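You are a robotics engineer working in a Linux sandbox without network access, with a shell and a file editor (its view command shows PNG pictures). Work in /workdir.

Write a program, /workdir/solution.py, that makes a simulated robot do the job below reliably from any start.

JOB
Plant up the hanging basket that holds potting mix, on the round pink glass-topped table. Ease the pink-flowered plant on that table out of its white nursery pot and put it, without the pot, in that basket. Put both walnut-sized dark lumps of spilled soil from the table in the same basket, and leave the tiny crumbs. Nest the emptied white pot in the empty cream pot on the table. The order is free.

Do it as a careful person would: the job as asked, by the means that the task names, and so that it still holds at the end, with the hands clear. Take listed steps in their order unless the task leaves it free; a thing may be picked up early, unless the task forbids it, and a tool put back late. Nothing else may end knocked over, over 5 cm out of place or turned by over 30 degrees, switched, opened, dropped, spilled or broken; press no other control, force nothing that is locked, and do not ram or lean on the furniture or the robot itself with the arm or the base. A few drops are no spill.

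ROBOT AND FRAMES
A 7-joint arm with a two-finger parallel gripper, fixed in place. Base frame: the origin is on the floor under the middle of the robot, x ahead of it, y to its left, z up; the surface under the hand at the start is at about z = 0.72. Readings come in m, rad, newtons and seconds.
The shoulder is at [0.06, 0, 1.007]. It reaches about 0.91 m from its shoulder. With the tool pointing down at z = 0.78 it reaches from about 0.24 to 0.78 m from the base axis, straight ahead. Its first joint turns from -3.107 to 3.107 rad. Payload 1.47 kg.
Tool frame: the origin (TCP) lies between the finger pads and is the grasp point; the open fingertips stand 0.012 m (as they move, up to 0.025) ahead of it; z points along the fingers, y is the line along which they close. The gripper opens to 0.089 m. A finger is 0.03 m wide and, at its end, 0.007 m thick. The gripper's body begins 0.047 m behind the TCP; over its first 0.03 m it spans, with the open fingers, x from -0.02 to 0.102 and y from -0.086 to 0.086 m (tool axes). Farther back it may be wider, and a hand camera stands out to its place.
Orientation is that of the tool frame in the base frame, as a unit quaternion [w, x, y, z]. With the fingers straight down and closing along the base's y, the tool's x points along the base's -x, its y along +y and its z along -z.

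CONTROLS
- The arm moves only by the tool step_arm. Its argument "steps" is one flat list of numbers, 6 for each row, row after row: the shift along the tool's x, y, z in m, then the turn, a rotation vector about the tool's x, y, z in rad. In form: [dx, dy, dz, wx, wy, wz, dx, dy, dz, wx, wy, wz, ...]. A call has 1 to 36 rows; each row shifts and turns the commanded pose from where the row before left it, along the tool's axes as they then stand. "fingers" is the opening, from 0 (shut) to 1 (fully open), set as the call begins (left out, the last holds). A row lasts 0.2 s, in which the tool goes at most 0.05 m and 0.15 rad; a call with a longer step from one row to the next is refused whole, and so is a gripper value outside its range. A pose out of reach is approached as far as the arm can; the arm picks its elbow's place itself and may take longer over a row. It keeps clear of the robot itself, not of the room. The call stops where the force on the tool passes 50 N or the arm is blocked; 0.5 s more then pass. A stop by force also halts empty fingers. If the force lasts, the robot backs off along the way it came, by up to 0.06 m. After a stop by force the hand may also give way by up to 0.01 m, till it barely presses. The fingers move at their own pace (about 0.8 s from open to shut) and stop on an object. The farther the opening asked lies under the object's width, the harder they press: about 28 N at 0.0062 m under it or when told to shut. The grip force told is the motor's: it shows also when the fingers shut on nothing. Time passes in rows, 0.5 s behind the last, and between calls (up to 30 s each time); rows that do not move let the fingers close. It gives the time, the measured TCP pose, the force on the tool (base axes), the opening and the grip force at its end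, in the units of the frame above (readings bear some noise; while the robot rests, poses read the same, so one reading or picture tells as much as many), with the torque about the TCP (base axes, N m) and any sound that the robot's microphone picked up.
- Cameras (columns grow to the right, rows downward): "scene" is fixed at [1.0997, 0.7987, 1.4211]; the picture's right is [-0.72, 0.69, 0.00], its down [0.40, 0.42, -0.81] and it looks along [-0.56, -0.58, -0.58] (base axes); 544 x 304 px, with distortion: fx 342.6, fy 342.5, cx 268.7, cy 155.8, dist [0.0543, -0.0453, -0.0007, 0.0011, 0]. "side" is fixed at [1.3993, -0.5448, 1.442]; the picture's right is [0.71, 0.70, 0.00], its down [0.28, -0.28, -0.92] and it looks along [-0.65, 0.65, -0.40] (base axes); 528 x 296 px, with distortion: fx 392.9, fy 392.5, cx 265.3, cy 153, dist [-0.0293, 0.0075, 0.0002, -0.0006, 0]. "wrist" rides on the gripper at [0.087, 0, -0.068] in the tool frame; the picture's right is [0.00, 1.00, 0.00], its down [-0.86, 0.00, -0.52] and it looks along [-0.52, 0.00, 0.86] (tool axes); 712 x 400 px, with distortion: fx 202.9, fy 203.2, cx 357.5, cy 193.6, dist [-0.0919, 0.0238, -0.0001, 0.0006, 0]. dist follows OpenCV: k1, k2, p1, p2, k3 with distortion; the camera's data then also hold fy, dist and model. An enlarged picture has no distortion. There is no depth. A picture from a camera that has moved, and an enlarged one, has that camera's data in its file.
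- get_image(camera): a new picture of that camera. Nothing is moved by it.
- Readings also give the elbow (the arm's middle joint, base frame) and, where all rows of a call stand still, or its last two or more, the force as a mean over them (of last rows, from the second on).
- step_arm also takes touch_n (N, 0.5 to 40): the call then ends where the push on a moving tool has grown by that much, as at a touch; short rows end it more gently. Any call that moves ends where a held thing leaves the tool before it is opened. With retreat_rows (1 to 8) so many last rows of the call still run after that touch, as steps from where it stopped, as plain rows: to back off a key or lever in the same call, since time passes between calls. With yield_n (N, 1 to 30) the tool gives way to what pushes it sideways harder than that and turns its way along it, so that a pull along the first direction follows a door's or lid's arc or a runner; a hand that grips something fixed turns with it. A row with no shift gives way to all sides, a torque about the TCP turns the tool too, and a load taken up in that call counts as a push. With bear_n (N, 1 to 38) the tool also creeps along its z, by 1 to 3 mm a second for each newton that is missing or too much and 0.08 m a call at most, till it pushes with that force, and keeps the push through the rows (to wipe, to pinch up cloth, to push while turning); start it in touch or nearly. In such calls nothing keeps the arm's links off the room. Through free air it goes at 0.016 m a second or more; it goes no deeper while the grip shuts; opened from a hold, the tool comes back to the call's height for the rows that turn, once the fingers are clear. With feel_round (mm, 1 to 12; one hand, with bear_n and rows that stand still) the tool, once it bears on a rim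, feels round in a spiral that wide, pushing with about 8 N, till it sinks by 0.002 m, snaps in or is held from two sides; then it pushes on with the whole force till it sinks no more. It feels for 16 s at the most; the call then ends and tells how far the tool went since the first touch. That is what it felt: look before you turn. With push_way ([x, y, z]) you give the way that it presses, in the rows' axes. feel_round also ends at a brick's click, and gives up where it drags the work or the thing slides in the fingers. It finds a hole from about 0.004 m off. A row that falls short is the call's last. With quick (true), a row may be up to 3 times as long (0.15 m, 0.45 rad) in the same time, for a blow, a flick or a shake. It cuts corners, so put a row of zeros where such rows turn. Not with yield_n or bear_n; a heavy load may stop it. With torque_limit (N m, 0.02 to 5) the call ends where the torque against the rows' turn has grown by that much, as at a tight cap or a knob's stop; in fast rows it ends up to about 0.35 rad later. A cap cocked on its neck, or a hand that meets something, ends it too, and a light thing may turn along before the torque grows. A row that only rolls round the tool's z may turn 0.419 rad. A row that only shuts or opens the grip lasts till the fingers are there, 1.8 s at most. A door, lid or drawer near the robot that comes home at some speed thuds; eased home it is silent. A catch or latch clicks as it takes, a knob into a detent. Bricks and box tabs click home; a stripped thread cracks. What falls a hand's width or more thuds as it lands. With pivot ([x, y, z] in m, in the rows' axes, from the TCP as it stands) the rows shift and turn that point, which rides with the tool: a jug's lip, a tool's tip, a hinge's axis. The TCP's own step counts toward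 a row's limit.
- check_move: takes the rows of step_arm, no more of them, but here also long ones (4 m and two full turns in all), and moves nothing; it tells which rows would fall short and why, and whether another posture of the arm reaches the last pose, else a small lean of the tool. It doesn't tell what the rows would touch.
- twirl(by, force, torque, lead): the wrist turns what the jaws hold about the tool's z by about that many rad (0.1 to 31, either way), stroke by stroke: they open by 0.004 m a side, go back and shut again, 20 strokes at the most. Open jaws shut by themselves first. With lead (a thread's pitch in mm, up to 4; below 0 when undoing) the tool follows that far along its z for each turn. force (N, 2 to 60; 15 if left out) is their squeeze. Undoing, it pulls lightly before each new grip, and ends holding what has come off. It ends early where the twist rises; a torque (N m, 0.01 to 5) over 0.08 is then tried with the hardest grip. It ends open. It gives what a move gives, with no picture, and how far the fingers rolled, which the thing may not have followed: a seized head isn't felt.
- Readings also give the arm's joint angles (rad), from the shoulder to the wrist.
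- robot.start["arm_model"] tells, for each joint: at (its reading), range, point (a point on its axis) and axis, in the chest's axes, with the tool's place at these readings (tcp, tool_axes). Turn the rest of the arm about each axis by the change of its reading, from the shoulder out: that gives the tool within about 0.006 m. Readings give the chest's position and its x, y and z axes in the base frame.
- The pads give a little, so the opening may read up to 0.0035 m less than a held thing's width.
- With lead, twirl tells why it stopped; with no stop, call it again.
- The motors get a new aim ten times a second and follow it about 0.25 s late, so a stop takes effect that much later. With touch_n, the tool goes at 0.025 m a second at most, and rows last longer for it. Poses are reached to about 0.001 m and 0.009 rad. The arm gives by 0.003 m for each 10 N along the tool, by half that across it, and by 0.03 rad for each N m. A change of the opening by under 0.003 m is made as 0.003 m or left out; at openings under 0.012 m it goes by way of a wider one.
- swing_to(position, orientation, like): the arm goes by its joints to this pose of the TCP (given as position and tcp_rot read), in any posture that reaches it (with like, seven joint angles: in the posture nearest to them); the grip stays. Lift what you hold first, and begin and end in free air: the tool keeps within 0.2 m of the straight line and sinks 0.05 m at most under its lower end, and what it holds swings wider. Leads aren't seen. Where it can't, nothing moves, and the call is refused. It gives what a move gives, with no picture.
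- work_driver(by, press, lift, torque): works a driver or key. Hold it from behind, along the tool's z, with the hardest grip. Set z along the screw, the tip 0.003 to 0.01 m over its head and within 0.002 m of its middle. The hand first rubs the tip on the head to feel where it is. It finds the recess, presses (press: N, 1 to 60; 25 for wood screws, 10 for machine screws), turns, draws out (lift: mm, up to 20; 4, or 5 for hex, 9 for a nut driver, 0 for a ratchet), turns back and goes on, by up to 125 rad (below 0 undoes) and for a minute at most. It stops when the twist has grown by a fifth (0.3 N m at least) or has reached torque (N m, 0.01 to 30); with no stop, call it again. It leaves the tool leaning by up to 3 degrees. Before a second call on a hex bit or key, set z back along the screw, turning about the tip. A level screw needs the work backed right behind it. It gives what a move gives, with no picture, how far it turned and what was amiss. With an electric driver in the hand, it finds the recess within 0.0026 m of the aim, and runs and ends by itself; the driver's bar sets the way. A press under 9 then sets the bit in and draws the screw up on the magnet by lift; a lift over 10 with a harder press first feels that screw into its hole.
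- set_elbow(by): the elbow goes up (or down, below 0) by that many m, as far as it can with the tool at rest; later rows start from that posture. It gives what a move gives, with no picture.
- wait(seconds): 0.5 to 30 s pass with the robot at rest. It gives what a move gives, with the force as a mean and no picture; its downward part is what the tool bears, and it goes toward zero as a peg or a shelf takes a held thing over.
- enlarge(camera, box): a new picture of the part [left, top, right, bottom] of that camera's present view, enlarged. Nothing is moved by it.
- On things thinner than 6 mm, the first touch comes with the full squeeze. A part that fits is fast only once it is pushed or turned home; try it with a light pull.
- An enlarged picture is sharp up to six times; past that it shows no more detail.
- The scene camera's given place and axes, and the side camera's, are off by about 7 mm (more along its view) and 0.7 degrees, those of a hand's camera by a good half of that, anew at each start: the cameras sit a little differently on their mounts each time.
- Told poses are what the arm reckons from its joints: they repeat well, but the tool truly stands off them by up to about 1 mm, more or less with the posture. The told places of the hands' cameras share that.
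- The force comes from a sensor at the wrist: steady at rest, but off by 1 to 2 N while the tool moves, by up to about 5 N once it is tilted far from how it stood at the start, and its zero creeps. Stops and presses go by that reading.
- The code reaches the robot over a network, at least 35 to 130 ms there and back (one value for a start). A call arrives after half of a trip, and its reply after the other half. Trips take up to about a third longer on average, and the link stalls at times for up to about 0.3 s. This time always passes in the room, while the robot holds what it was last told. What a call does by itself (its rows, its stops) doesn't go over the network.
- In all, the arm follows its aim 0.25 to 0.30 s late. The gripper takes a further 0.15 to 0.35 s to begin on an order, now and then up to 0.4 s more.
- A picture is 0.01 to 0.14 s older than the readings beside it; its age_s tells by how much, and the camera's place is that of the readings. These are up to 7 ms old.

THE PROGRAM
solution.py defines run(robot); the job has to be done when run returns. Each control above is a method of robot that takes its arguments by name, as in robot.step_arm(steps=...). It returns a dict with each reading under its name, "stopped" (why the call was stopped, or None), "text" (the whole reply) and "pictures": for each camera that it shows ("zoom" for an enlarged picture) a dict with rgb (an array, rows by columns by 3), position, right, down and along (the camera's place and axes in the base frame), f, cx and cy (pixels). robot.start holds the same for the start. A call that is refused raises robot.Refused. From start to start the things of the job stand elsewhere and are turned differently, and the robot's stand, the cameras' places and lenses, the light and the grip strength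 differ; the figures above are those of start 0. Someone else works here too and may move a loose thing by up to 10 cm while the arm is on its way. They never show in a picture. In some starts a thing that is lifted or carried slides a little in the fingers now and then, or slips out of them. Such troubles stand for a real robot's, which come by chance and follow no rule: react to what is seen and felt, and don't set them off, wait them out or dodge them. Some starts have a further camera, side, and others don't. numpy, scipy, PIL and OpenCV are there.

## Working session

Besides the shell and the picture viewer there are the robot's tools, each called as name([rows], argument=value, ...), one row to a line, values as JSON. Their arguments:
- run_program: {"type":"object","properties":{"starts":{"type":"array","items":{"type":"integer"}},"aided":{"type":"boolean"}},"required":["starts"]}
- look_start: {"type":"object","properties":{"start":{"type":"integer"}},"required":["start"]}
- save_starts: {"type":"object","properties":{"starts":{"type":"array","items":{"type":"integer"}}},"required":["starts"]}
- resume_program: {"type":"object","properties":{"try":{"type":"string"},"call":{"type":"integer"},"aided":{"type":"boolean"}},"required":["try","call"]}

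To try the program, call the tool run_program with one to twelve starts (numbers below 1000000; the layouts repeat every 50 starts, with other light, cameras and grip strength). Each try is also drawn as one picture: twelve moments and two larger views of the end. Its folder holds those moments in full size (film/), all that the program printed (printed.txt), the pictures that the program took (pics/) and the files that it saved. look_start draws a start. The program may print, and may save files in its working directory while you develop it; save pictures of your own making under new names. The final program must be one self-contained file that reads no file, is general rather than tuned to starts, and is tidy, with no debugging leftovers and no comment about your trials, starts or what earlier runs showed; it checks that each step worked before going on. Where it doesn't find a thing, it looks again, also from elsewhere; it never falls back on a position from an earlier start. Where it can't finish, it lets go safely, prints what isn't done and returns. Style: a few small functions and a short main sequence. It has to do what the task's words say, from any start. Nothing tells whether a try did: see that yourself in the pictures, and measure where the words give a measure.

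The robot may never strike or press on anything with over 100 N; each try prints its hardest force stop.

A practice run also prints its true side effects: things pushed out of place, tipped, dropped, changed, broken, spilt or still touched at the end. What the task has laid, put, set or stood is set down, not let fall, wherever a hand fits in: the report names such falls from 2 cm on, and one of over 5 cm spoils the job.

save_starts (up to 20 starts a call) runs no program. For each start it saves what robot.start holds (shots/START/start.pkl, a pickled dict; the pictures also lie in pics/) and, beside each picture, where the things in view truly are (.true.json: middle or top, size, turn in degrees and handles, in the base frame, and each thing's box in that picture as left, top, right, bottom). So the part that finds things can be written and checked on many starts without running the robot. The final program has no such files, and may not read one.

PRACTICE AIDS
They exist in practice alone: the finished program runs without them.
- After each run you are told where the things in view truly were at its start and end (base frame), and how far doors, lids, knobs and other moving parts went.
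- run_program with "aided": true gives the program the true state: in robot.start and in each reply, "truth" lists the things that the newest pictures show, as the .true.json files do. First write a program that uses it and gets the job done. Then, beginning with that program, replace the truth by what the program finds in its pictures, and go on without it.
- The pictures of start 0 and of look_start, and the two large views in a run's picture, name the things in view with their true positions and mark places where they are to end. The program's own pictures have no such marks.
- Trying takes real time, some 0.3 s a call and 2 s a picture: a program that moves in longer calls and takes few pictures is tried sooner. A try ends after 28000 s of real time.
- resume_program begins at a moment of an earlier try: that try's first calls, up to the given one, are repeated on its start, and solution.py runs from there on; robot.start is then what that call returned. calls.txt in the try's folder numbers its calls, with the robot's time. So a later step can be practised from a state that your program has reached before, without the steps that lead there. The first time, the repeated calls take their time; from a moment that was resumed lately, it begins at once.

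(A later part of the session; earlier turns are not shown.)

```bash
cd /workdir && ls src && cat b.sh && wc -l src/*.py && cat src/a_core.py
```

```text
a_core.py
b_truth.py
b_view.py
c_task.py
d_debug.py
e_params.py
p0.py
p1.py
p2.py
p3.py
p4.py
p5.py
p6.py
p7.py
p8.py
p9.py
#!/bin/bash
cd /workdir/src; cat "$@" > ../solution.py; python3 -m pyflakes ../solution.py 2>/dev/null | head; python3 -c "import ast;ast.parse(open('/workdir/solution.py').read())"
  283 src/a_core.py
   47 src/b_truth.py
  233 src/b_view.py
  503 src/c_task.py
  117 src/d_debug.py
    7 src/e_params.py
    1 src/p0.py
   11 src/p1.py
   24 src/p2.py
   25 src/p3.py
   18 src/p4.py
   26 src/p5.py
   43 src/p6.py
   10 src/p7.py
   13 src/p8.py
   18 src/p9.py
 1379 total
"""Plant up the hanging basket.

The foliage gives the fingers no hold, so the plant is unpotted as a gardener would: the pot is
tipped over the table and drawn off the root ball, which is then lifted by its sides.
"""
from contextlib import suppress
from itertools import product

import cv2
import numpy as np
from scipy.spatial.transform import Rotation, Slerp

UP = np.array([0.0, 0.0, 1.0])
TABLE = 0.72
OPEN = 0.089
POT_FOOT, POT_RIM, POT_HEIGHT = 0.0375, 0.0535, 0.122
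BALL_FOOT, BALL_TOP, BALL_HEIGHT = 0.033, 0.0455, 0.105
BASKET_RIM, BASKET_HEIGHT = 0.187, 0.155
GLASS, TABLE_RIM = 0.29, 0.306
LYING, NESTED = 69, 0.036
TRAVEL = 1.07


class Setback(Exception):
    """A step did not work; it can be tried again after a new look."""


class Slip(Setback):
    """The held thing has left the fingers."""


# ---------------------------------------------------------------- geometry (angles in degrees)

def unit(v):
    return v / np.linalg.norm(v)


def heading(azimuth):
    return np.array([np.cos(np.radians(azimuth)), np.sin(np.radians(azimuth)), 0.0])


def azimuth_of(v):
    return np.degrees(np.arctan2(v[1], v[0]))


def wrapped(angle):
    return (angle + 180) % 360 - 180


def turn(axis, angle):
    return Rotation.from_rotvec(np.radians(angle) * np.asarray(axis, float)).as_matrix()


def at_height(p, z):
    return np.array([p[0], p[1], z])


def apart(a, b):
    return np.hypot(a[0] - b[0], a[1] - b[1])


def above(place):
    """The nearest point to a place that the arm reaches with ease at the height of travel."""
    radius = np.hypot(place[0], place[1])
    return at_height(np.asarray(place) * np.clip(radius, 0.34, 0.66) / radius, TRAVEL)


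def tool(azimuth, pitch=0.0, roll=0.0):
    """Fingers down, then raised by pitch towards the azimuth; the camera is behind or below."""
    return turn(UP, azimuth) @ turn([0, 1, 0], 180 - pitch) @ turn(UP, roll)


def leaning(azimuth, tilt):
    """A thing's axes (forward, left, own up) when it is tipped towards the azimuth."""
    return turn(UP, azimuth) @ turn([0, 1, 0], tilt)


def rotation_vector(matrix):
    return Rotation.from_matrix(matrix).as_rotvec()


# ---------------------------------------------------------------- arm

class Kinematics:
    def __init__(self, start):
        model = start["arm_model"]
        self.zero = np.array(model["at"])
        self.limits = np.array(model["range"])
        self.points = np.array(model["point"]) + start["chest position"]
        self.axes = np.array([unit(np.array(a)) for a in model["axis"]])
        self.tcp = np.array(model["tcp"]) + start["chest position"]
        self.frame = Rotation.from_quat(np.roll(start["tcp_rot"], -1)).as_matrix()

    def forward(self, joints):
        R, t, points, axes = np.eye(3), np.zeros(3), [], []
        turns = Rotation.from_rotvec(self.axes * (joints - self.zero)[:, None]).as_matrix()
        for step, point, axis in zip(turns, self.points, self.axes):
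            points.append(R @ point + t)
            axes.append(R @ axis)
            t, R = t + R @ (point - step @ point), R @ step
        return R @ self.tcp + t, R @ self.frame, np.array(points), np.array(axes)

    def solve(self, joints, p, R, rounds):
        joints, ease = np.array(joints, float), np.array([1, 1, 0.3, 1, 1, 1, 1])
        for _ in range(rounds):
            now, frame, points, axes = self.forward(joints)
            error = np.r_[p - now, 0.3 * rotation_vector(R @ frame.T)]
            J = np.vstack([np.cross(axes, now - points).T, 0.3 * axes.T]) * ease
            step = ease * (J.T @ np.linalg.solve(J @ J.T + 1e-4 * np.eye(6), error))
            joints += step * min(1, 0.4 / max(np.abs(step).max(), 1e-9))
        return joints, np.linalg.norm(error)

    def posture(self, p, R):
        """The joint angles of the elbow-up arm at the pose, and how far it stays off the pose."""
        joints = np.array([np.arctan2(p[1], p[0]), 0.4, 0, 1.7, 0, 1.05, 0])
        joints[6] = swing_and_twist(self.forward(joints)[1], R)[1]
        joints, error = self.solve(joints, p, R, 16)
        joints[6] = np.radians(wrapped(np.degrees(joints[6])))
        return joints, error

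    def reaches(self, p, R, obstacles):
        """Whether the arm holds the pose away from its stops, with its forearm clear of the obstacles."""
        joints, error = self.posture(p, R)
        room = np.minimum(joints - self.limits[:, 0], self.limits[:, 1] - joints)
        _, _, points, axes = self.forward(joints)
        forearm = points[4] - np.outer([0, 0.07, 0.14], axes[4])
        return (error < 0.002 and room.min() > 0.25 and joints[3] > 0.75 and joints[5] > 0.2
                and least_gap(forearm, 0.055, obstacles) > 0)


def swing_and_twist(R0, R1):
    """The turn from R0 to R1 as a swing of the tool's z and a twist about it (rad)."""
    normal = np.cross(R0[:, 2], R1[:, 2])
    size = np.linalg.norm(normal)
    swing = normal / max(size, 1e-9) * np.arctan2(size, R0[:, 2] @ R1[:, 2])
    return swing, rotation_vector((Rotation.from_rotvec(swing).as_matrix() @ R0).T @ R1)[2]


class Arm:
    def __init__(self, robot):
        self.robot = robot
        self.kinematics = Kinematics(robot.start)
        self.read(robot.start)

    def read(self, reply):
        self.p = np.array(reply["position"])
        self.R = Rotation.from_quat(np.roll(reply["tcp_rot"], -1)).as_matrix()
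        self.joints = np.array(reply["joint angles"])
        self.force = np.array(reply["ft_force"])
        self.torque = np.array(reply["wrist_torque"])
        self.width, self.squeeze = reply["grip_width"], reply["finger_force"]

    def way(self, poses, step, sweep):
        """Poses a short step apart, from here on; the wrist rolls the way that avoids its stop."""
        way, joints = [(self.p, self.R)], self.joints
        for p1, R1 in poses:
            p0, R0 = way[-1]
            swing, twist = swing_and_twist(R0, R1)

            def pose(s):
                swung = Rotation.from_rotvec(s * swing).as_matrix() @ R0
                return p0 + s * (p1 - p0), swung @ turn(UP, np.degrees(s * twist))

            for s in np.linspace(0, 1, 7)[1:]:
                joints, _ = self.kinematics.solve(joints, *pose(s), 2)
            if abs(joints[6]) > np.pi + 0.1 and abs(twist) > 0.3:
                other_way = 2 * np.pi * np.sign(joints[6])
                twist, joints[6] = twist - other_way, joints[6] - other_way
            angle = np.hypot(np.linalg.norm(swing), twist)
            count = int(np.ceil(max(np.linalg.norm(p1 - p0) / step, angle / sweep) - 1e-6))
            way += [pose(s) for s in np.linspace(0, 1, count + 1)[1:]]
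        return way

    def off(self, pose):
        p, R = pose
        return np.linalg.norm(self.p - p) + 0.15 * np.linalg.norm(rotation_vector(self.R.T @ R))

    def follow(self, poses, step=0.04, sweep=0.13, **options):
        """Move through the poses. Returns whether a touch that was asked for ended the move."""
        way = self.way(poses, step, sweep)
        while len(way) > 1:
            rows = [np.r_[Ra.T @ (pb - pa), rotation_vector(Ra.T @ Rb)]
                    for (pa, Ra), (pb, Rb) in zip(way[:36], way[1:37])]
            reply = self.robot.step_arm(steps=np.ravel(rows).tolist(), **options)
            self.read(reply)
            stop, done = reply["stopped"] or "", len(rows)
            if "touch_n" in options and "changed by" in stop:
                return True
            if "left the tool" in stop:
                self.rest()
                if not self.holds():
                    raise Slip("it slipped out of the fingers")
                nearest = min(range(done + 1), key=lambda k: self.off(way[k]))
                way = self.way(way[min(nearest + 1, len(way) - 1):], 1.1 * step, 1.1 * sweep)
            elif stop:
                raise Setback(stop)
            else:
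                way = way[done:]
        if self.off(poses[-1]) > 0.02:
            raise Setback("the arm fell short")
        return False

    def go(self, p, R=None, **options):
        return self.follow([(np.array(p), self.R if R is None else R)], **options)

    def lower(self, z, force):
        """Go straight down till something is felt, to the height z at most."""
        return self.go(at_height(self.p, z), step=0.004, touch_n=force)

    def grip(self, width):
        before = self.width
        self.read(self.robot.step_arm(steps=[0.0] * 6, fingers=float(np.clip(width / OPEN, 0, 1))))
        if abs(self.width - before) < 0.0015 < abs(self.width - width):
            self.rest()

    def holds(self):
        return self.squeeze > 1.2 and self.width > 0.002

    def rest(self, seconds=0.5):
        self.read(self.robot.wait(seconds=seconds))

    def load(self):
        self.rest()
        return -self.force[2]

    def travel(self, p, R, opening):
        """With the hand empty: rise above everything on the table, swing over, and come down."""
        if self.p[2] < TRAVEL - 0.02:
            self.go(above(self.p))
        try:
            self.read(self.robot.swing_to(position=above(p).tolist(),
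                                          orientation=np.roll(Rotation.from_matrix(R).as_quat(), 1).tolist(),
                                          like=self.kinematics.posture(above(p), R)[0].tolist()))
        except self.robot.Refused:
            self.go(above(p), R)
        self.go(p, R, fingers=opening / OPEN)


# ---------------------------------------------------------------- room for the hand

def hand_balls(width):
    """Balls (x, y, z, radius in the tool frame) that cover the hand and its camera."""
    y = width / 2
    pairs = [(0, y, 0.003, 0.016), (0, y + 0.015, -0.03, 0.02), (0, 0.03 + 0.8 * y, -0.06, 0.021)]
    return np.array(pairs + [(x, -y, z, r) for x, y, z, r in pairs] + [
        (0, 0, -0.065, 0.03), (0, 0, -0.11, 0.055), (0, 0, -0.16, 0.055), (0, 0, -0.21, 0.055),
        (0.05, 0, -0.085, 0.018), (0.087, 0, -0.075, 0.022)])


def least_gap(points, radii, obstacles):
    """The least gap between balls and obstacles, which are rings: (middle, radii, heights over the table)."""
    gap = np.inf
    for middle, inner, outer, low, high in obstacles:
        r, z = np.linalg.norm(points[..., :2] - middle[:2], axis=-1), points[..., 2] - TABLE
        out = np.array([np.maximum(inner - r if inner else -1, r - outer), np.maximum(low - z, z - high)])
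        distance = np.linalg.norm(np.maximum(out, 0), axis=0) + np.minimum(out.max(axis=0), 0)
        gap = min(gap, (distance - radii).min())
    return gap


def clearance(poses, width, obstacles):
    """The least gap between the hand and the obstacles on the way through the poses."""
    knots, times = np.arange(len(poses)), np.linspace(0, len(poses) - 1, 6 * len(poses) - 5)
    places = np.array([np.interp(times, knots, along) for along in zip(*(p for p, _ in poses))]).T
    frames = Slerp(knots, Rotation.from_matrix([R for _, R in poses]))(times).as_matrix()
    balls = hand_balls(width)
    return least_gap(places[:, None] + balls[:, :3] @ frames.transpose(0, 2, 1), balls[:, 3], obstacles)


def best_way(arm, ways, width, obstacles, enough, in_hand=False):
    """Of (cost, poses) pairs, the reachable poses that best weigh cost against room (in mm)."""
    gaps = [clearance(poses, width, obstacles) for _, poses in ways]
    ranks = [cost - 1000 * (min(gap, enough) + 3 * min(gap, 0)) for (cost, _), gap in zip(ways, gaps)]
    for k in np.argsort(ranks):
        poses = ways[k][1]
        if (in_hand or gaps[k] > -0.016) and all(arm.kinematics.reaches(*pose, obstacles) for pose in poses[:0:-1]):
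            return poses
    raise Setback("there is no room for the hand")


def drawn_back(p, R, distance, straight):
    """The pose at a distance along a way out that runs straight back for a stretch and then up."""
    return p - min(distance, straight) * R[:, 2] + max(distance - straight, 0) * UP, R
```

```bash
cd /workdir && cat src/c_task.py
```

```text
# ---------------------------------------------------------------- what is where

class Job:
    """The arm, and where the things were last seen. A thing's place is the middle of its foot."""

    def __init__(self, robot):
        self.robot, self.arm = robot, Arm(robot)
        self.table, _ = find_table([View(picture) for picture in robot.start["pictures"].values()])
        self.basket = self.ahead = self.lane = self.plant = self.branch = self.cream_home = None
        self.pots, self.clods, self.gathered = {}, [], 0

    def spot(self, distance, angle):
        """A place on the table, by its distance from the middle and its angle from the basket."""
        return self.table + distance * heading(self.ahead + angle)

    def hulls(self, *but):
        things = {"basket": [placed(1.03 * BASKET, self.basket)]}
        things.update({name: [placed(1.12 * POT, foot - 0.01 * UP)] for name, foot in self.pots.items()})
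        if self.plant:
            things["plant"] = [placed(1.1 * BALL, *self.plant)]
        return [hull for name, hulls in things.items() if name not in but for hull in hulls]

    def obstacles(self, *but):
        rings = [(self.basket, *ring) for ring in ((0.165, 0.192, 0.13, 0.157), (0.14, 0.175, 0.09, 0.13), (0, 0.15, 0, 0.06))]
        rings += [(foot, 0, *ring) for name, foot in self.pots.items() if name not in but
                  for ring in ((0.046, 0, 0.07), (POT_RIM, 0.07, POT_HEIGHT + foot[2] - TABLE))]
        rings += [(clod, 0, 0.022, 0, 0.03) for clod in self.clods]
        foot, axes = self.plant
        if axes[2, 2] < 0.8:
            return rings + [(foot + 0.17 * axes[:, 2], 0, 0.11, 0, 0.22), (foot + 0.055 * axes[:, 2], 0, 0.055, 0, 0.1)]
        return rings + [(foot, 0, radius, low + foot[2] - TABLE, high + foot[2] - TABLE)
                        for radius, low, high in ((0.085, 0.122, 0.25), (0.105, 0.135, 0.215), (0.125, 0.145, 0.18))]

    def view(self):
        self.arm.rest()
        picture = self.robot.get_image(camera="wrist")["pictures"]["wrist"]
        hand = [placed(part, self.arm.p, self.arm.R) for part in hand_parts(self.arm.width)]
        return View(picture).classify(self.table, hand)

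    def close_view(self, view, place):
        column, row = np.clip(view.pixels(place), 36, np.array(view.size[::-1]) - 37).astype(int).tolist()
        reply = self.robot.enlarge(camera="wrist", box=[column - 36, row - 36, column + 36, row + 36])
        return View(reply["pictures"]["zoom"])

    def sides(self, target):
        first = np.copysign(80, self.arm.joints[6])
        return azimuth_of(target) + np.array([first, -first, 180, 125, -125])

    def look(self, see, target, back, azimuths):
        """View the target from one side after another; tells whether `see` found what it looks for."""
        views = []
        for azimuth in azimuths:
            self.arm.travel(above(target - back * heading(azimuth)), tool(azimuth), OPEN)
            views.append(self.view())
            if len(views) > 1 and see(views[-2:]):
                return True
        return False

    def find(self, see, target, back=0.04, azimuths=None):
        if not self.look(see, target, back, self.sides(target) if azimuths is None else azimuths):
            raise Setback("it is not to be seen from any side")

    def see_table(self, views):
        self.table, ring = find_table(views)
        self.basket, share = find_upright(Evidence(views, "basket"), BASKET, self.table, 0.26)
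        self.ahead, self.lane = azimuth_of(self.basket - self.table), azimuth_of(self.basket) + 42
        self.pots, self.plant = {}, None
        return ring > 0.1 and share > 0.12 and self.see_potted(views) and self.see_pot(views, "cream", self.table, GLASS)

    def see_potted(self, views):
        foot, share = find_upright(Evidence(views, "leaves", self.hulls("white", "plant")), LEAVES, self.table, GLASS)
        if not self.see_pot(views, "white", foot, 0.03, 0.025):
            self.pots["white"] = foot
        self.plant = (self.pots["white"], np.eye(3))
        return share > 0.25

    def see_pot(self, views, name, near, radius, least=0.25):
        others = self.hulls(name, *(["plant"] if self.plant and apart(self.plant[0], near) < 0.04 else []))
        foot, share = find_upright(Evidence(views, "pot", others), POT, near, radius, near[2])
        if share > least:
            self.pots[name] = foot
        return share > least

    def see_clods(self, views):
        self.clods = find_clods(Evidence(views, "clod", self.hulls()), self.table)
        return bool(self.clods)

    def see_ball(self, views):
        foot, axes, share = find_lying(Evidence(views, "ball", self.hulls("plant")), BALL, LYING, self.table, GLASS)
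        if share < 0.25:
            return False
        self.plant = (foot, axes)
        self.branch = find_branch(Evidence(views, "leaves"), foot, axes)
        return True

    def see_pots(self, views):
        return all(self.see_pot(views, name, self.pots[name], 0.12) for name in ("white", "cream"))

    def see_planted(self, views):
        foot, share = find_upright(Evidence(views, "leaves"), LEAVES, self.basket, 0.25, TABLE + 0.06)
        return share > 0.2 and apart(foot, self.basket) < BASKET_RIM


def stand_clear(job):
    """Set down whatever is held, let go of it, and draw the hand back."""
    arm = job.arm
    if arm.holds():
        with suppress(Setback):
            arm.lower(TABLE + 0.025, 2.5)
        arm.grip(arm.width + 0.015)
    if arm.p[2] < TRAVEL - 0.05:
        with suppress(Setback):
            arm.go(arm.p - 0.14 * arm.R[:, 2], step=0.012)


def survey(job):
    job.find(job.see_table, job.table, 0.15)
    return True


# ---------------------------------------------------------------- the lumps of soil

def measure_clod(job, clod):
    """A lump's place, the narrow and long widths of its firm core, and the azimuth of its length."""
    def merit(camera):
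        sight = np.linspace(clod, camera, 12)[1:]
        return min(least_gap(sight, 0, job.obstacles()), 0.04) - 0.1 * apart(camera, clod)

    camera = max((at_height(place, TRAVEL + 0.07) for place in places_around(clod, 0.15, 0.03)), key=merit)
    azimuth = job.sides(clod)[0]
    job.arm.travel(above(camera + 0.087 * heading(azimuth)), tool(azimuth), OPEN)
    view = job.view()
    seen = [c for c in find_clods(Evidence([view], "clod", job.hulls()), job.table) if apart(c, clod) < 0.02]
    clod = (clod + seen[0]) / 2 if seen else clod
    widths, length = clod_outline(job.close_view(view, clod), clod)
    return clod, np.interp(widths, (0.0335, 0.04, 0.0485, 0.0535), (0.0265, 0.0372, 0.039, 0.046)), length


def grasp_clod(job, clod):
    """Take a lump across its narrow way if the hand has room for that, or else across its length."""
    arm = job.arm
    clod, widths, length = measure_clod(job, clod)

    def way(quarter, askew, pitch, straight):
        reach = 0.024 * np.cos(np.radians(pitch)) + 0.013 * np.sin(np.radians(abs(pitch)))
        place, R = at_height(clod, TABLE + 0.003 + reach), tool(length + 90 * quarter + askew, pitch)
        poses = [drawn_back(place, R, distance, straight) for distance in (0.3, 0.2, 0.11, 0.06, 0.03, 0)]
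        return 18 * (quarter % 2) + askew / 5 + abs(pitch) / 6 - 5 * straight, poses

    ways = [way(*choice) for choice in product(range(4), (5, 15, 25, 35), range(-56, 49, 8), (0.03, 0.11, 0.2))]
    poses = best_way(arm, ways, 0.06, job.obstacles(), 0.01)
    place, R = poses[-1]
    arm.travel(*poses[0], 0.062)
    arm.follow(poses[1:4])
    if Evidence([job.view()], "clod", job.hulls()).share(placed(CLOD, clod)) < -0.2:
        failure = "the lump is no longer there"
    elif arm.follow(poses[4:], step=0.005, touch_n=3) and arm.p[2] > place[2] + 0.005:
        failure = "something is under the fingers"
    elif close_on_clod(arm, widths[int(abs(R[:, 1] @ heading(length)) > 0.7)]):
        return
    else:
        failure = "missed the lump"
    arm.grip(0.055)
    arm.follow([pose for pose in poses[::-1] if pose[0][2] > arm.p[2] + 0.005])
    raise Setback(failure)


def close_on_clod(arm, width):
    """Jaws that stop just short of their aim jolt a lump apart, so the aim lies well under its width."""
    arm.grip(width + 0.007)
    opening = width - 0.0052
    while opening > 0.015:
        arm.grip(opening)
        short = arm.width - opening
        if short > 0.002 and arm.squeeze > 3:
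            return True
        opening -= 0.0032 if arm.squeeze > 0.9 else 0.0045
    return False


def carry_clod(job, angle):
    """Carry the lump gently and low towards the basket, over its rim, and down onto the mix."""
    arm, place = job.arm, job.basket + 0.092 * heading(job.lane + angle)
    start, R, azimuth = arm.p + 0.006 * UP, arm.R, azimuth_of(-arm.R[:, 0])

    def way_over(straight, share, gate, z, by):
        back = start - straight * R[:, 2]
        low = at_height(back, max(back[2], TABLE + 0.06))
        near = low + share * at_height(job.spot(0.14, 218) - low, 0)
        poses = [(p, R) for p in (start, back, low, near, at_height(near, z))]
        poses.append((at_height(job.spot(*gate), z), tool(azimuth + by)))
        return 20 * straight - 3 * share + 40 * z + 10 * gate[0] + abs(by) / 30, poses

    def way_in(azimuth, lean):
        R = turn(heading(azimuth_of(place) - 90), lean) @ tool(azimuth)
        poses = [over[-1]] + [(at_height(place, z), R) for z in (0.92, 0.88, 0.825)]
        return lean / 10 + np.linalg.norm(rotation_vector(over[-1][1].T @ R)) / 2, poses

    choices = product((0.024, 0.11, 0.2), (0, 0.3, 0.6, 1), ((0.05, 240), (0.12, 260)), (0.93, 1.01), (0, 45, -45))
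    over = best_way(arm, [way_over(*choice) for choice in choices], 0.04, job.obstacles(), 0.012, True)
    choices = product(range(0, 360, 15), range(0, 33, 8))
    down = best_way(arm, [way_in(*choice) for choice in choices], 0.055, job.obstacles(), 0.008, True)
    arm.follow(over[:-1], step=0.013)
    arm.follow(down[:-1], step=0.03)
    if not arm.holds():
        raise Slip("the fingers are empty")
    for _ in range(2):
        arm.lower(0.8, 1.2)
        arm.rest(1)
    arm.grip(arm.width + 0.01)
    arm.go(*down[1])


def gather_clod(job):
    sides = job.sides(job.table)
    if not job.look(job.see_clods, job.table, 0.15, sides if job.gathered < 2 else sides[:2]):
        return job.gathered >= 2
    clearest = job.clods[:max(1, 2 - job.gathered)]
    grasp_clod(job, job.clods.pop(np.argmax([apart(clod, job.pots["white"]) for clod in clearest])))
    try:
        carry_clod(job, 84 + 36 * (job.gathered % 2))
    except Slip:
        if apart(job.arm.p, job.basket) > 0.16:
            raise
    job.gathered += 1
    return False


# ---------------------------------------------------------------- unpotting

def side_grasp(forward, up, dip, roll, azimuth=0):
    """A grasp from the side, as the place and frame of the tool in the thing's own axes."""
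    return forward * heading(azimuth) + up * UP, tool(azimuth, 90 - dip, roll)


def held(place, axes, grasp, point=(0, 0)):
    """The tool pose that brings a point (forward, up) of a held thing with these axes to a place."""
    offset, frame = grasp
    return place + axes @ (offset - [point[0], 0, point[1]]), axes @ frame


def grasp_potted(job):
    """Come in under the leaves, rolled so that the camera passes them, and take the pot's sides."""
    arm, azimuth = job.arm, job.ahead + 74.6

    def pose(back, rise, dip, roll=0):
        return job.pots["white"] - back * heading(azimuth) + (0.038 + rise) * UP, tool(azimuth, 90 - dip, 180 + roll)

    def see_again(within):
        before = job.pots["white"]
        if not job.see_pot([job.view()], "white", before, 0.02, 0.2) or apart(before, job.pots["white"]) > within:
            arm.follow([pose(0.15, 0.03, 17, 50), pose(0.19, 0.12, 35, 25)], step=0.02)
            raise Setback("the plant is no longer there")

    arm.travel(*pose(0.19, 0.29, 90), 0)
    arm.follow([pose(0.19, 0.12, 35, 25), pose(0.15, 0.03, 17, 50)])
    see_again(0.03)
    arm.follow([pose(0.15, 0.03, 17, 50), pose(0.075, 0.005, 17, 50), pose(0.075, 0, 12)], step=0.02, sweep=0.08)
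    see_again(0.012)
    arm.grip(OPEN)
    arm.go(*pose(0.03, 0, 12), step=0.004)
    arm.go(*pose(-0.01, 0, 12), step=0.0012)
    arm.grip(0.078)
    if not arm.holds():
        raise Setback("missed the pot")
    arm.go(arm.p + 0.02 * UP, step=0.01)


def pour(job, steeper):
    """Tip the pot till the leaves lie on the table, and draw it back off the root ball."""
    arm = job.arm
    grasp = side_grasp(-0.006, 0.036, 7.5, 180, HAND)
    spot, azimuth = job.spot(0.267, 178.5), job.ahead + 9.6

    def tipped(s):
        return held(spot + 0.02 * UP, leaning(azimuth + (65 - HAND) * (1 - s), 5 + 53 * s), grasp, (POT_FOOT, 0))

    arm.go(*tipped(0), step=0.02, sweep=0.08)
    arm.follow([tipped(s) for s in np.linspace(0, 1, 9)[1:]])
    for along, rise, tilt in POUR:
        mouth = spot + along * heading(azimuth) + rise * UP
        arm.go(*held(mouth, leaning(azimuth, tilt + steeper), grasp, (POT_RIM, POT_HEIGHT)), step=0.004, sweep=0.04)


def right_pot(job):
    """Bring the pot upright, just over a free place beside the plant."""
    grasp = side_grasp(-0.008, 0.04, 8, 180)
    spot, azimuth = job.spot(*STAND), job.ahead + 44.6
    job.arm.go(*held(spot + 0.15 * heading(azimuth + 135) + 0.07 * UP,
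                     leaning(azimuth - 25, 55) @ turn(UP, 0.7 * HAND), grasp))
    job.arm.follow([held(spot - 0.03 * heading(azimuth) + 0.03 * UP, leaning(azimuth, 4), grasp),
                    held(spot + 0.02 * UP, leaning(azimuth, 4), grasp)])


def stand_pot(job):
    arm, azimuth = job.arm, job.ahead + 44.6
    arm.lower(arm.p[2] - 0.035, 2)
    arm.grip(OPEN)
    start, R, u = arm.p, tool(azimuth, 72, 180), heading(azimuth)
    job.pots["white"] = job.spot(*STAND)
    arm.go(start - 0.008 * u - 0.008 * UP, R, step=0.004)
    arm.go(start - 0.09 * u - 0.008 * UP, R, step=0.008)
    arm.go(start - 0.12 * u + 0.2 * UP, tool(azimuth, 30, 180))


def unpot(job):
    job.find(job.see_potted, job.table, 0.15)
    grasp_potted(job)
    full = job.arm.load()
    for steeper in (0, 6, 12):
        pour(job, steeper)
        right_pot(job)
        if full - job.arm.load() > 1.7:
            job.plant = (job.spot(0.237, 177) + 0.03 * UP, leaning(job.ahead, LYING))
            stand_pot(job)
            return True
    stand_pot(job)
    return False


# ---------------------------------------------------------------- moving empty pots

def rim_pose(foot, side, flip, rise):
    """The pinch on the wall of a pot at the given side, the pads parallel to the wall."""
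    R = turn(heading(side + 90), 7) @ tool(side + 90 * flip)
    return foot + (POT_RIM - 0.0025) * heading(side) + (POT_HEIGHT - 0.002 + rise) * UP, R


def pinch_pot(job, name, target, lift, turns):
    """Pinch a pot's rim at a side where the hand has room all the way to the target."""
    arm, foot = job.arm, job.pots[name]

    def way(side, flip, other):
        poses = [rim_pose(foot, side, flip, rise) for rise in (0.16, 0.025, 0, lift + target[2] - foot[2])]
        poses += [rim_pose(target, other, flip, rise) for rise in (lift, 0)]
        return abs(other - side) / 30 + abs(wrapped(other - azimuth_of(-target))) / 60, poses

    ways = [way(side, flip, side + by) for side in range(0, 360, 15) for flip in (1, -1) for by in turns]
    poses = best_way(arm, ways, 0.03, job.obstacles("white", "cream"), 0.025)
    arm.travel(*poses[0], 0.032)
    arm.go(*poses[1])
    if not job.see_pot([job.view()], name, foot, 0.02, 0.15) or apart(foot, job.pots[name]) > 0.015:
        raise Setback("the pot is no longer there")
    if arm.go(*poses[2], step=0.005, touch_n=4):
        raise Setback("the fingers met the rim")
    arm.grip(0.012)
    arm.grip(0)
    if not arm.holds():
        arm.grip(0.03)
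        raise Setback("missed the rim")
    return poses[3:]


def release_pot(job, name, foot):
    job.arm.grip(0.02)
    job.arm.go(job.arm.p - 0.1 * job.arm.R[:, 2])
    job.pots[name] = foot


def shift_pot(job, name, target):
    """Move a pot, or two nested ones, just over the table without turning it."""
    arm = job.arm
    *poses, (home, _) = pinch_pot(job, name, target, 0.006, (0,))
    arm.follow(poses, step=0.012)
    arm.lower(home[2] - 0.008, 2)
    release_pot(job, name, target)


def make_room(job):
    """Move the cream pot aside if it stands where the plant is to be tipped out."""
    cream = job.pots["cream"]
    job.find(lambda views: job.see_pot(views, "cream", cream, 0.2), cream)
    cream = job.pots["cream"]
    if apart(cream, job.spot(*STAND)) > 0.125 and apart(cream, job.spot(0.1, 180)) > 0.17:
        return True
    if job.cream_home is None:
        job.cream_home = cream
    shift_pot(job, "cream", job.spot(0.22, 251))
    return False


def put_back(job):
    if job.cream_home is None:
        return True
    job.find(lambda views: job.see_pot(views, "white", job.pots["white"], 0.12), job.pots["white"])
    if apart(job.pots["white"], job.cream_home) < 0.02:
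        return True
    shift_pot(job, "white", job.cream_home + NESTED * UP)
    return False


def nest(job):
    arm = job.arm
    job.find(job.see_pots, (job.pots["white"] + job.pots["cream"]) / 2)
    target = job.pots["cream"] + NESTED * UP
    lifted, over, home = pinch_pot(job, "white", target, 0.105, (0, 30, -30, 60, -60))
    arm.go(*lifted, step=0.025)
    arm.go(*over, step=0.025, sweep=0.1)
    job.view()
    arm.go(home[0] + 0.04 * UP, home[1], step=0.015, touch_n=3)
    arm.lower(home[0][2] - 0.025, 3)
    release_pot(job, "white", target)
    del job.pots["cream"]
    return True


# ---------------------------------------------------------------- planting

def grasp_ball(job):
    """Slide the open fingers along the lying root ball from its foot, leaning off the trailing branch."""
    arm = job.arm
    lean = -np.sign(job.branch) * np.clip(85 - abs(job.branch), 0, 38)

    def pose(forward, up):
        foot, axes = job.plant
        return held(foot, axes @ turn(UP, -lean), side_grasp(forward, up, DIP, 0))

    arm.travel(*pose(-0.11, 0.01), OPEN)
    foot, axes = job.plant
    evidence = Evidence([job.view()], "ball", job.hulls("plant"))
    seen, _, share = find_lying(evidence, BALL, LYING, foot + BALL_HEIGHT / 2 * axes[:, 2], 0, [azimuth_of(axes[:, 2])])
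    if share < 0.4 or apart(seen, foot) > 0.015:
        raise Setback("the plant is no longer there")
    arm.go(*pose(-0.045, 0.012), step=0.015)
    arm.follow([pose(-0.005, 0.025), pose(-0.004, 0.045), pose(-0.004, GH + 0.008)], step=0.007)
    for width in np.arange(0.0798, 0.06, -0.0032):
        arm.grip(width)
        if arm.squeeze > 13:
            return
    raise Setback("missed the root ball")


def bed_in(job):
    """Right the plant, carry it over the basket, and work its root ball into the mix."""
    arm, axis = job.arm, job.plant[1][:, 2]
    grasp = side_grasp(-0.004, GH, DIP, 0)
    spot = job.basket + OFF * heading(job.lane)

    def pose(place, z, lean, twist=0):
        return held(at_height(place, z), leaning(job.lane + twist, lean), grasp)

    start, R, hinge = arm.p, arm.R, unit(np.cross(axis, UP))
    back = -0.05 * heading(azimuth_of(axis))
    arm.follow([(start + 0.1 * s * UP + min(4 * s, 1) * back, turn(hinge, s * LYING) @ R)
                for s in np.linspace(0, 0.95, 16)[1:]])
    arm.go(*pose(arm.p, 0.905, 4), step=0.02)
    arm.go(*pose(spot, 0.905, 4), step=0.025)
    arm.go(*pose(spot, 0.85, 12), step=0.012, sweep=0.06)
    arm.rest()
    load = arm.force[2]
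    for _ in range(2):
        arm.lower(pose(spot, 0.795, 12)[0][2], 3)
        arm.rest()
    z = arm.p[2] - pose(spot, 0, 12)[0][2]
    for lean in (12, 12, 11, 10, 8, 6):
        if z > 0.786 and arm.force[2] - load < 10:
            z -= 0.005
        arm.follow([pose(spot, z, lean, twist) for twist in (7, -7, 0)], sweep=0.07)
    job.plant = (at_height(spot, z), np.eye(3))
    start = arm.p
    arm.grip(OPEN)
    for back, rise, dip in EXIT:
        arm.go(start - back * heading(job.lane) + rise * UP, tool(job.lane, 90 - dip), step=0.007, sweep=0.05)


def find_plant(job):
    """View the lying plant from behind its foot, where the leaves hide neither ball nor branch."""
    for _ in range(2):
        foot, axes = job.plant
        job.find(job.see_ball, foot, 0.08, azimuth_of(axes[:, 2]) + np.array([50, -50, 180, 110, -110]))
        if apart(foot, job.plant[0]) < 0.04 and axes[:, 2] @ job.plant[1][:, 2] > 0.95:
            break


def plant_up(job):
    find_plant(job)
    grasp_ball(job)
    bed_in(job)
    return job.look(job.see_planted, job.basket, 0.1, job.sides(job.basket))


# ---------------------------------------------------------------- the job

def persist(job, step, tries):
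    """Run a step till it reports that it is done."""
    for _ in range(tries):
        try:
            if step(job):
                return True
        except Setback as why:
            print(f"{step.__name__}: {why}")
            stand_clear(job)
    return False


def main(robot):
    job = Job(robot)
    for step, tries in ((survey, 2), (gather_clod, 9), (make_room, 3), (unpot, 2), (nest, 2), (plant_up, 2), (put_back, 3)):
        if not persist(job, step, tries):
            print("not done:", step.__name__)
            break
```

```bash
cd /workdir && cat src/b_view.py
```

```text
# ---------------------------------------------------------------- pictures

def solid(*circles):
    """Points on circles (radius, height) about a thing's axis; their hull is its shape."""
    return np.array([radius * heading(angle) + height * UP
                     for radius, height in circles for angle in range(0, 360, 12)])


POT = solid((POT_FOOT, 0), (POT_RIM, POT_HEIGHT))
BALL = solid((BALL_FOOT + 0.002, 0.001), (BALL_TOP, BALL_HEIGHT - 0.002))
LEAVES = solid((0.11, 0.135), (0.115, 0.18), (0.07, 0.235))
CLOD = solid((0.012, -0.012), (0.018, -0.005), (0.018, 0.005), (0.012, 0.012))
BASKET = solid((0.11, 0), (0.165, 0.08), (BASKET_RIM, BASKET_HEIGHT))


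def placed(shape, foot, axes=np.eye(3)):
    return foot + shape @ axes.T


def ramp(values, middle, softness):
    return np.clip((values - middle) / softness, -1, 1)


def hand_parts(width):
    """Corner points, in the tool frame, of the parts of the hand that its camera sees."""
    y, tip = width / 2, 0.027 - 0.012 * (width / OPEN) ** 2
    boxes = [((y - 0.003, y + 0.013), (-0.03, tip)), ((y - 0.008, y + 0.034), (-0.07, tip - 0.038)),
             ((0, 0.08), (-0.08, -0.042))]
    return [np.array([(x, side * y, z) for x in (-0.02, 0.019) for y in ys for z in zs])
            for ys, zs in boxes for side in (1, -1)]


class View:
    """A picture with its camera. Its colours are kept as brightness, redness and yellowness."""

    def __init__(self, picture):
        self.origin = np.array(picture["position"])
        self.axes = np.array([picture["right"], picture["down"], picture["along"]])
        self.focal = np.array([picture["f"], picture.get("fy", picture["f"])])
        self.centre = np.array([picture["cx"], picture["cy"]])
        self.distortion = np.array(picture.get("dist", np.zeros(5)))
        self.size = picture["rgb"].shape[:2]
        r, g, b = np.log(cv2.GaussianBlur(picture["rgb"].astype(np.float32), (0, 0), 1.2) + 8).transpose(2, 0, 1)
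        self.colours = np.array([(r + g + b) / 3, r - g, g - b])
        self.pink = (r - g > 0.35) & (g - b < -0.08)

    def pixels(self, points):
        local = (points - self.origin) @ self.axes.T
        xy = local[..., :2] / np.maximum(local[..., 2:], 0.002)
        r2 = np.minimum((xy ** 2).sum(axis=-1, keepdims=True), ((self.centre / self.focal) ** 2).sum())
        k1, k2 = self.distortion[:2]
        return np.clip(self.centre + self.focal * xy * (1 + k1 * r2 + k2 * r2 ** 2), -9000, 9000)

    def sample(self, image, points):
        return cv2.remap(image.astype(np.float32), self.pixels(points).astype(np.float32), None, cv2.INTER_LINEAR)

    def outline(self, points):
        """The window of the picture that the hull of the points lies in, and its mask there."""
        hull = cv2.convexHull(np.round(16 * self.pixels(points)).astype(np.int32))[:, 0]
        low = np.clip(hull.min(axis=0) // 16, 0, np.array(self.size[::-1]) - 1)
        high = np.clip(hull.max(axis=0) // 16 + 2, low + 1, self.size[::-1])
        mask = cv2.fillConvexPoly(np.zeros((high - low)[::-1], np.uint8), hull - 16 * low, 1, shift=4)
        return (slice(low[1], high[1]), slice(low[0], high[0])), mask.astype(bool)

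    def region(self, hulls):
        covered = np.zeros(self.size, bool)
        for window, mask in map(self.outline, hulls):
            covered[window] |= mask
        return covered

    def classify(self, table, hand):
        """Maps of how much each pixel speaks for (1) or against (-1) pots, soil, leaves and basket."""
        camera = np.array([[self.focal[0], 0, self.centre[0]], [0, self.focal[1], self.centre[1]], [0, 0, 1]])
        grid = np.indices(self.size)[::-1].reshape(2, -1).T.astype(float)
        xy = cv2.undistortPoints(grid[:, None], camera, self.distortion)[:, 0]
        rays = (np.c_[xy, np.ones(len(xy))] @ self.axes).reshape(*self.size, 3)
        ground = self.origin + rays * (TABLE - self.origin[2]) / np.minimum(rays[..., 2:], -1e-3)
        reach = np.linalg.norm(ground - table, axis=2)
        free = ~self.region(hand)
        bright, red, yellow = self.colours
        grey = free & (reach < GLASS) & (np.abs(red - 0.06) < 0.15) & (np.abs(yellow) < 0.1)
        grey = grey if grey.sum() > 200 else free
        glass = grey & (np.abs(bright - np.percentile(bright[grey], 35)) < 0.25)
        bright, red, yellow = self.colours - np.median(self.colours[:, glass], axis=1)[:, None, None]
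        green = (red < -0.12) & (yellow > 0.12)
        flowers = self.pink & (np.abs(reach - TABLE_RIM) > 0.03)
        plain = free & (cv2.dilate((green | flowers).astype(np.uint8), np.ones((3, 3))) == 0)
        pale = np.maximum(ramp(bright, 0.5, 0.2), np.minimum(ramp(bright, 0.1, 0.1), ramp(yellow, 0.1, 0.03)))
        floor = (reach > TABLE_RIM) & (yellow < 0.08) & (pale > 0)
        dull = (cv2.morphologyEx(bright, cv2.MORPH_OPEN, np.ones((9, 9))) < 0.55)
        self.maps = {
            "pot": np.where(self.pink, -1, pale) * (plain & ~floor),
            "clod": np.where(dull, ramp(yellow, 0.04, 0.025), -1) * (plain & (reach < TABLE_RIM + 0.02)),
            "ball": np.where(dull, np.minimum(ramp(yellow, 0.06, 0.03), ramp(red, 0, 0.03)), -1) * (plain & (bright > -0.5)),
            "leaves": np.where(green | flowers & (reach < GLASS), 1, -0.4 * ~self.pink) * free,
            "basket": np.where(bright < -0.3, 0, np.minimum(ramp(yellow, 0.1, 0.05), ramp(red, 0.06, 0.04))) * plain}
        return self


class Evidence:
    """What some views say about one kind of thing, with other known things blanked out."""

    def __init__(self, views, kind, others=()):
        self.layers = [(view, view.maps[kind] * ~view.region(others)) for view in views]

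    def votes(self, points):
        """The votes inside the outline of the points, and how many pixels that outline holds."""
        total, area = 0.0, 1
        for view, image in self.layers:
            window, mask = view.outline(points)
            total, area = total + image[window][mask].sum(), area + mask.sum()
        return total, area

    def score(self, points):
        return self.votes(points)[0]

    def share(self, points):
        return np.divide(*self.votes(points))


def climb(score, guesses, steps):
    """From the best of the guesses, step uphill with ever shorter steps."""
    best = np.array(max(guesses, key=score), float)
    value, steps = score(best), np.diag(steps)
    moves = [a + b for a in (*steps, *-steps) for b in (0 * a, *steps, *-steps) if a @ b == 0]
    for scale in 0.5 ** np.arange(5):
        for _ in range(20):
            top, move = max(((score(best + scale * move), move) for move in moves), key=lambda pair: pair[0])
            if top <= value:
                break
            value, best = top, best + scale * move
    return best


def places_around(middle, radius, step):
    span = np.arange(-int(radius / step), int(radius / step) + 1) * step
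    return [(middle[0] + x, middle[1] + y) for x in span for y in span if np.hypot(x, y) <= radius]


def flat_grid(middle, radius, step, z):
    span = np.arange(-radius, radius, step)
    x, y = np.meshgrid(middle[0] + span, middle[1] + span)
    return np.dstack([x, y, np.full_like(x, z)])


def ring_mean(image, inner, outer, step):
    """At each cell of a flat grid, the mean of the image over a ring round it."""
    span = np.arange(-int(outer / step), int(outer / step) + 1) * step
    distance = np.hypot(*np.meshgrid(span, span))
    ring = (inner <= distance) & (distance < outer)
    return cv2.filter2D(image, -1, ring / ring.sum())


def find_table(views):
    """The middle of the pink ring, and the share of the ring that was seen."""
    grid = flat_grid((0, 0), 1.2, 0.004, TABLE)
    pink = sum(view.sample(view.pink, grid) for view in views) / len(views)
    fit = sum(sign * ring_mean(pink, TABLE_RIM + a, TABLE_RIM + b, 0.004)
              for sign, a, b in ((1, -0.012, 0.012), (-0.5, -0.04, -0.02), (-0.5, 0.02, 0.04)))
    return grid[np.unravel_index(fit.argmax(), fit.shape)], fit.max()


def find_upright(evidence, shape, middle, radius, z=TABLE):
    """The foot of the best fitting upright thing near the middle, and how well it fills its outline."""
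    def points(place):
        return placed(shape, at_height(place, z))

    place = climb(lambda place: evidence.score(points(place)), places_around(middle, radius, 0.02), (0.008, 0.008))
    return at_height(place, z), evidence.share(points(place))


def find_clods(evidence, table):
    """The places of walnut-sized brown patches with bare glass round them, the clearest first."""
    grid = flat_grid(table, TABLE_RIM + 0.04, 0.002, TABLE + 0.015)
    layers = [view.sample(image, grid) for view, image in evidence.layers]
    say = np.maximum(sum(np.abs(layer) for layer in layers), 1)
    brown = sum(layers) / say
    inside = ring_mean(brown, 0, 0.015, 0.002)
    around = ring_mean(brown, 0.03, 0.04, 0.002)
    fit = np.where((inside > 0.45) & (around < -0.15), inside - around, 0)
    fit[np.linalg.norm(grid[..., :2] - table[:2], axis=2) > TABLE_RIM] = 0
    clods = []
    while fit.max() > 1:
        peak = grid[np.unravel_index(fit.argmax(), fit.shape)]
        distance = np.linalg.norm(grid - peak, axis=2)
        clods.append(grid[(distance < 0.027) & (brown > 0)].mean(axis=0))
        fit[distance < 0.032] = 0
    return clods


def clod_outline(view, clod):
    """A lump's narrow and long widths and the azimuth of its length, from an enlarged view from above."""
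    grid = flat_grid(clod, 0.05, 0.0007, clod[2])
    distance, yellow = np.linalg.norm(grid - clod, axis=2), cv2.blur(view.sample(view.colours[2], grid), (2, 2))
    edge = 0.25 * np.median(yellow[distance < 0.012]) + 0.75 * np.percentile(yellow[np.abs(distance - 0.04) < 0.005], 65)
    brown = cv2.morphologyEx(((yellow > edge) & (distance < 0.035)).astype(np.uint8), cv2.MORPH_OPEN, np.ones((4, 4)))
    if brown.sum() < 200:
        raise Setback("the lump is no longer there")
    patch = max(cv2.findContours(brown, cv2.RETR_EXTERNAL, cv2.CHAIN_APPROX_NONE)[0], key=cv2.contourArea)
    points = grid[cv2.fillConvexPoly(0 * brown, cv2.convexHull(patch), 1) > 0]
    slant = (view.origin - clod)[:2] / (view.origin - clod)[2]
    spreads, ways = np.linalg.eigh(np.cov(points[:, :2].T) - 0.007 ** 2 * np.outer(slant, slant))
    return 4 * np.sqrt(spreads), azimuth_of(ways[:, 1])


def find_lying(evidence, shape, tilt, middle, radius, azimuths=range(0, 360, 30)):
    """Foot and axes of the best fitting thing that lies tipped on the edge of its foot."""
    edge, height = np.hypot(*shape[0, :2]), shape[-1, 2]

    def pose(x, y, azimuth):
        axes = leaning(azimuth, tilt)
        return at_height((x, y) - height / 2 * axes[:2, 2], TABLE + edge * np.sin(np.radians(tilt))), axes

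    def score(values):
        return evidence.score(placed(shape, *pose(*values)))

    places = places_around(middle, radius, 0.025)
    fits = [climb(score, [(*place, azimuth) for place in places], (0.008, 0.008, 8)) for azimuth in azimuths]
    foot, axes = pose(*max(fits, key=score))
    return foot, axes, evidence.share(placed(shape, foot, axes))


def find_branch(evidence, foot, axes):
    """The angle of the trailing branch round the lying plant, from the top towards its left."""
    def fullness(angle):
        side = turn(UP, -angle) @ [-0.1, 0, 0]
        return evidence.share(placed(side + solid((0.03, 0.05), (0.03, 0.085)), foot, axes))

    angles = np.arange(-120, 121, 5)
    shares = np.convolve([fullness(angle) for angle in angles], np.ones(5) / 5, "same")
    return angles[shares.argmax()]
```

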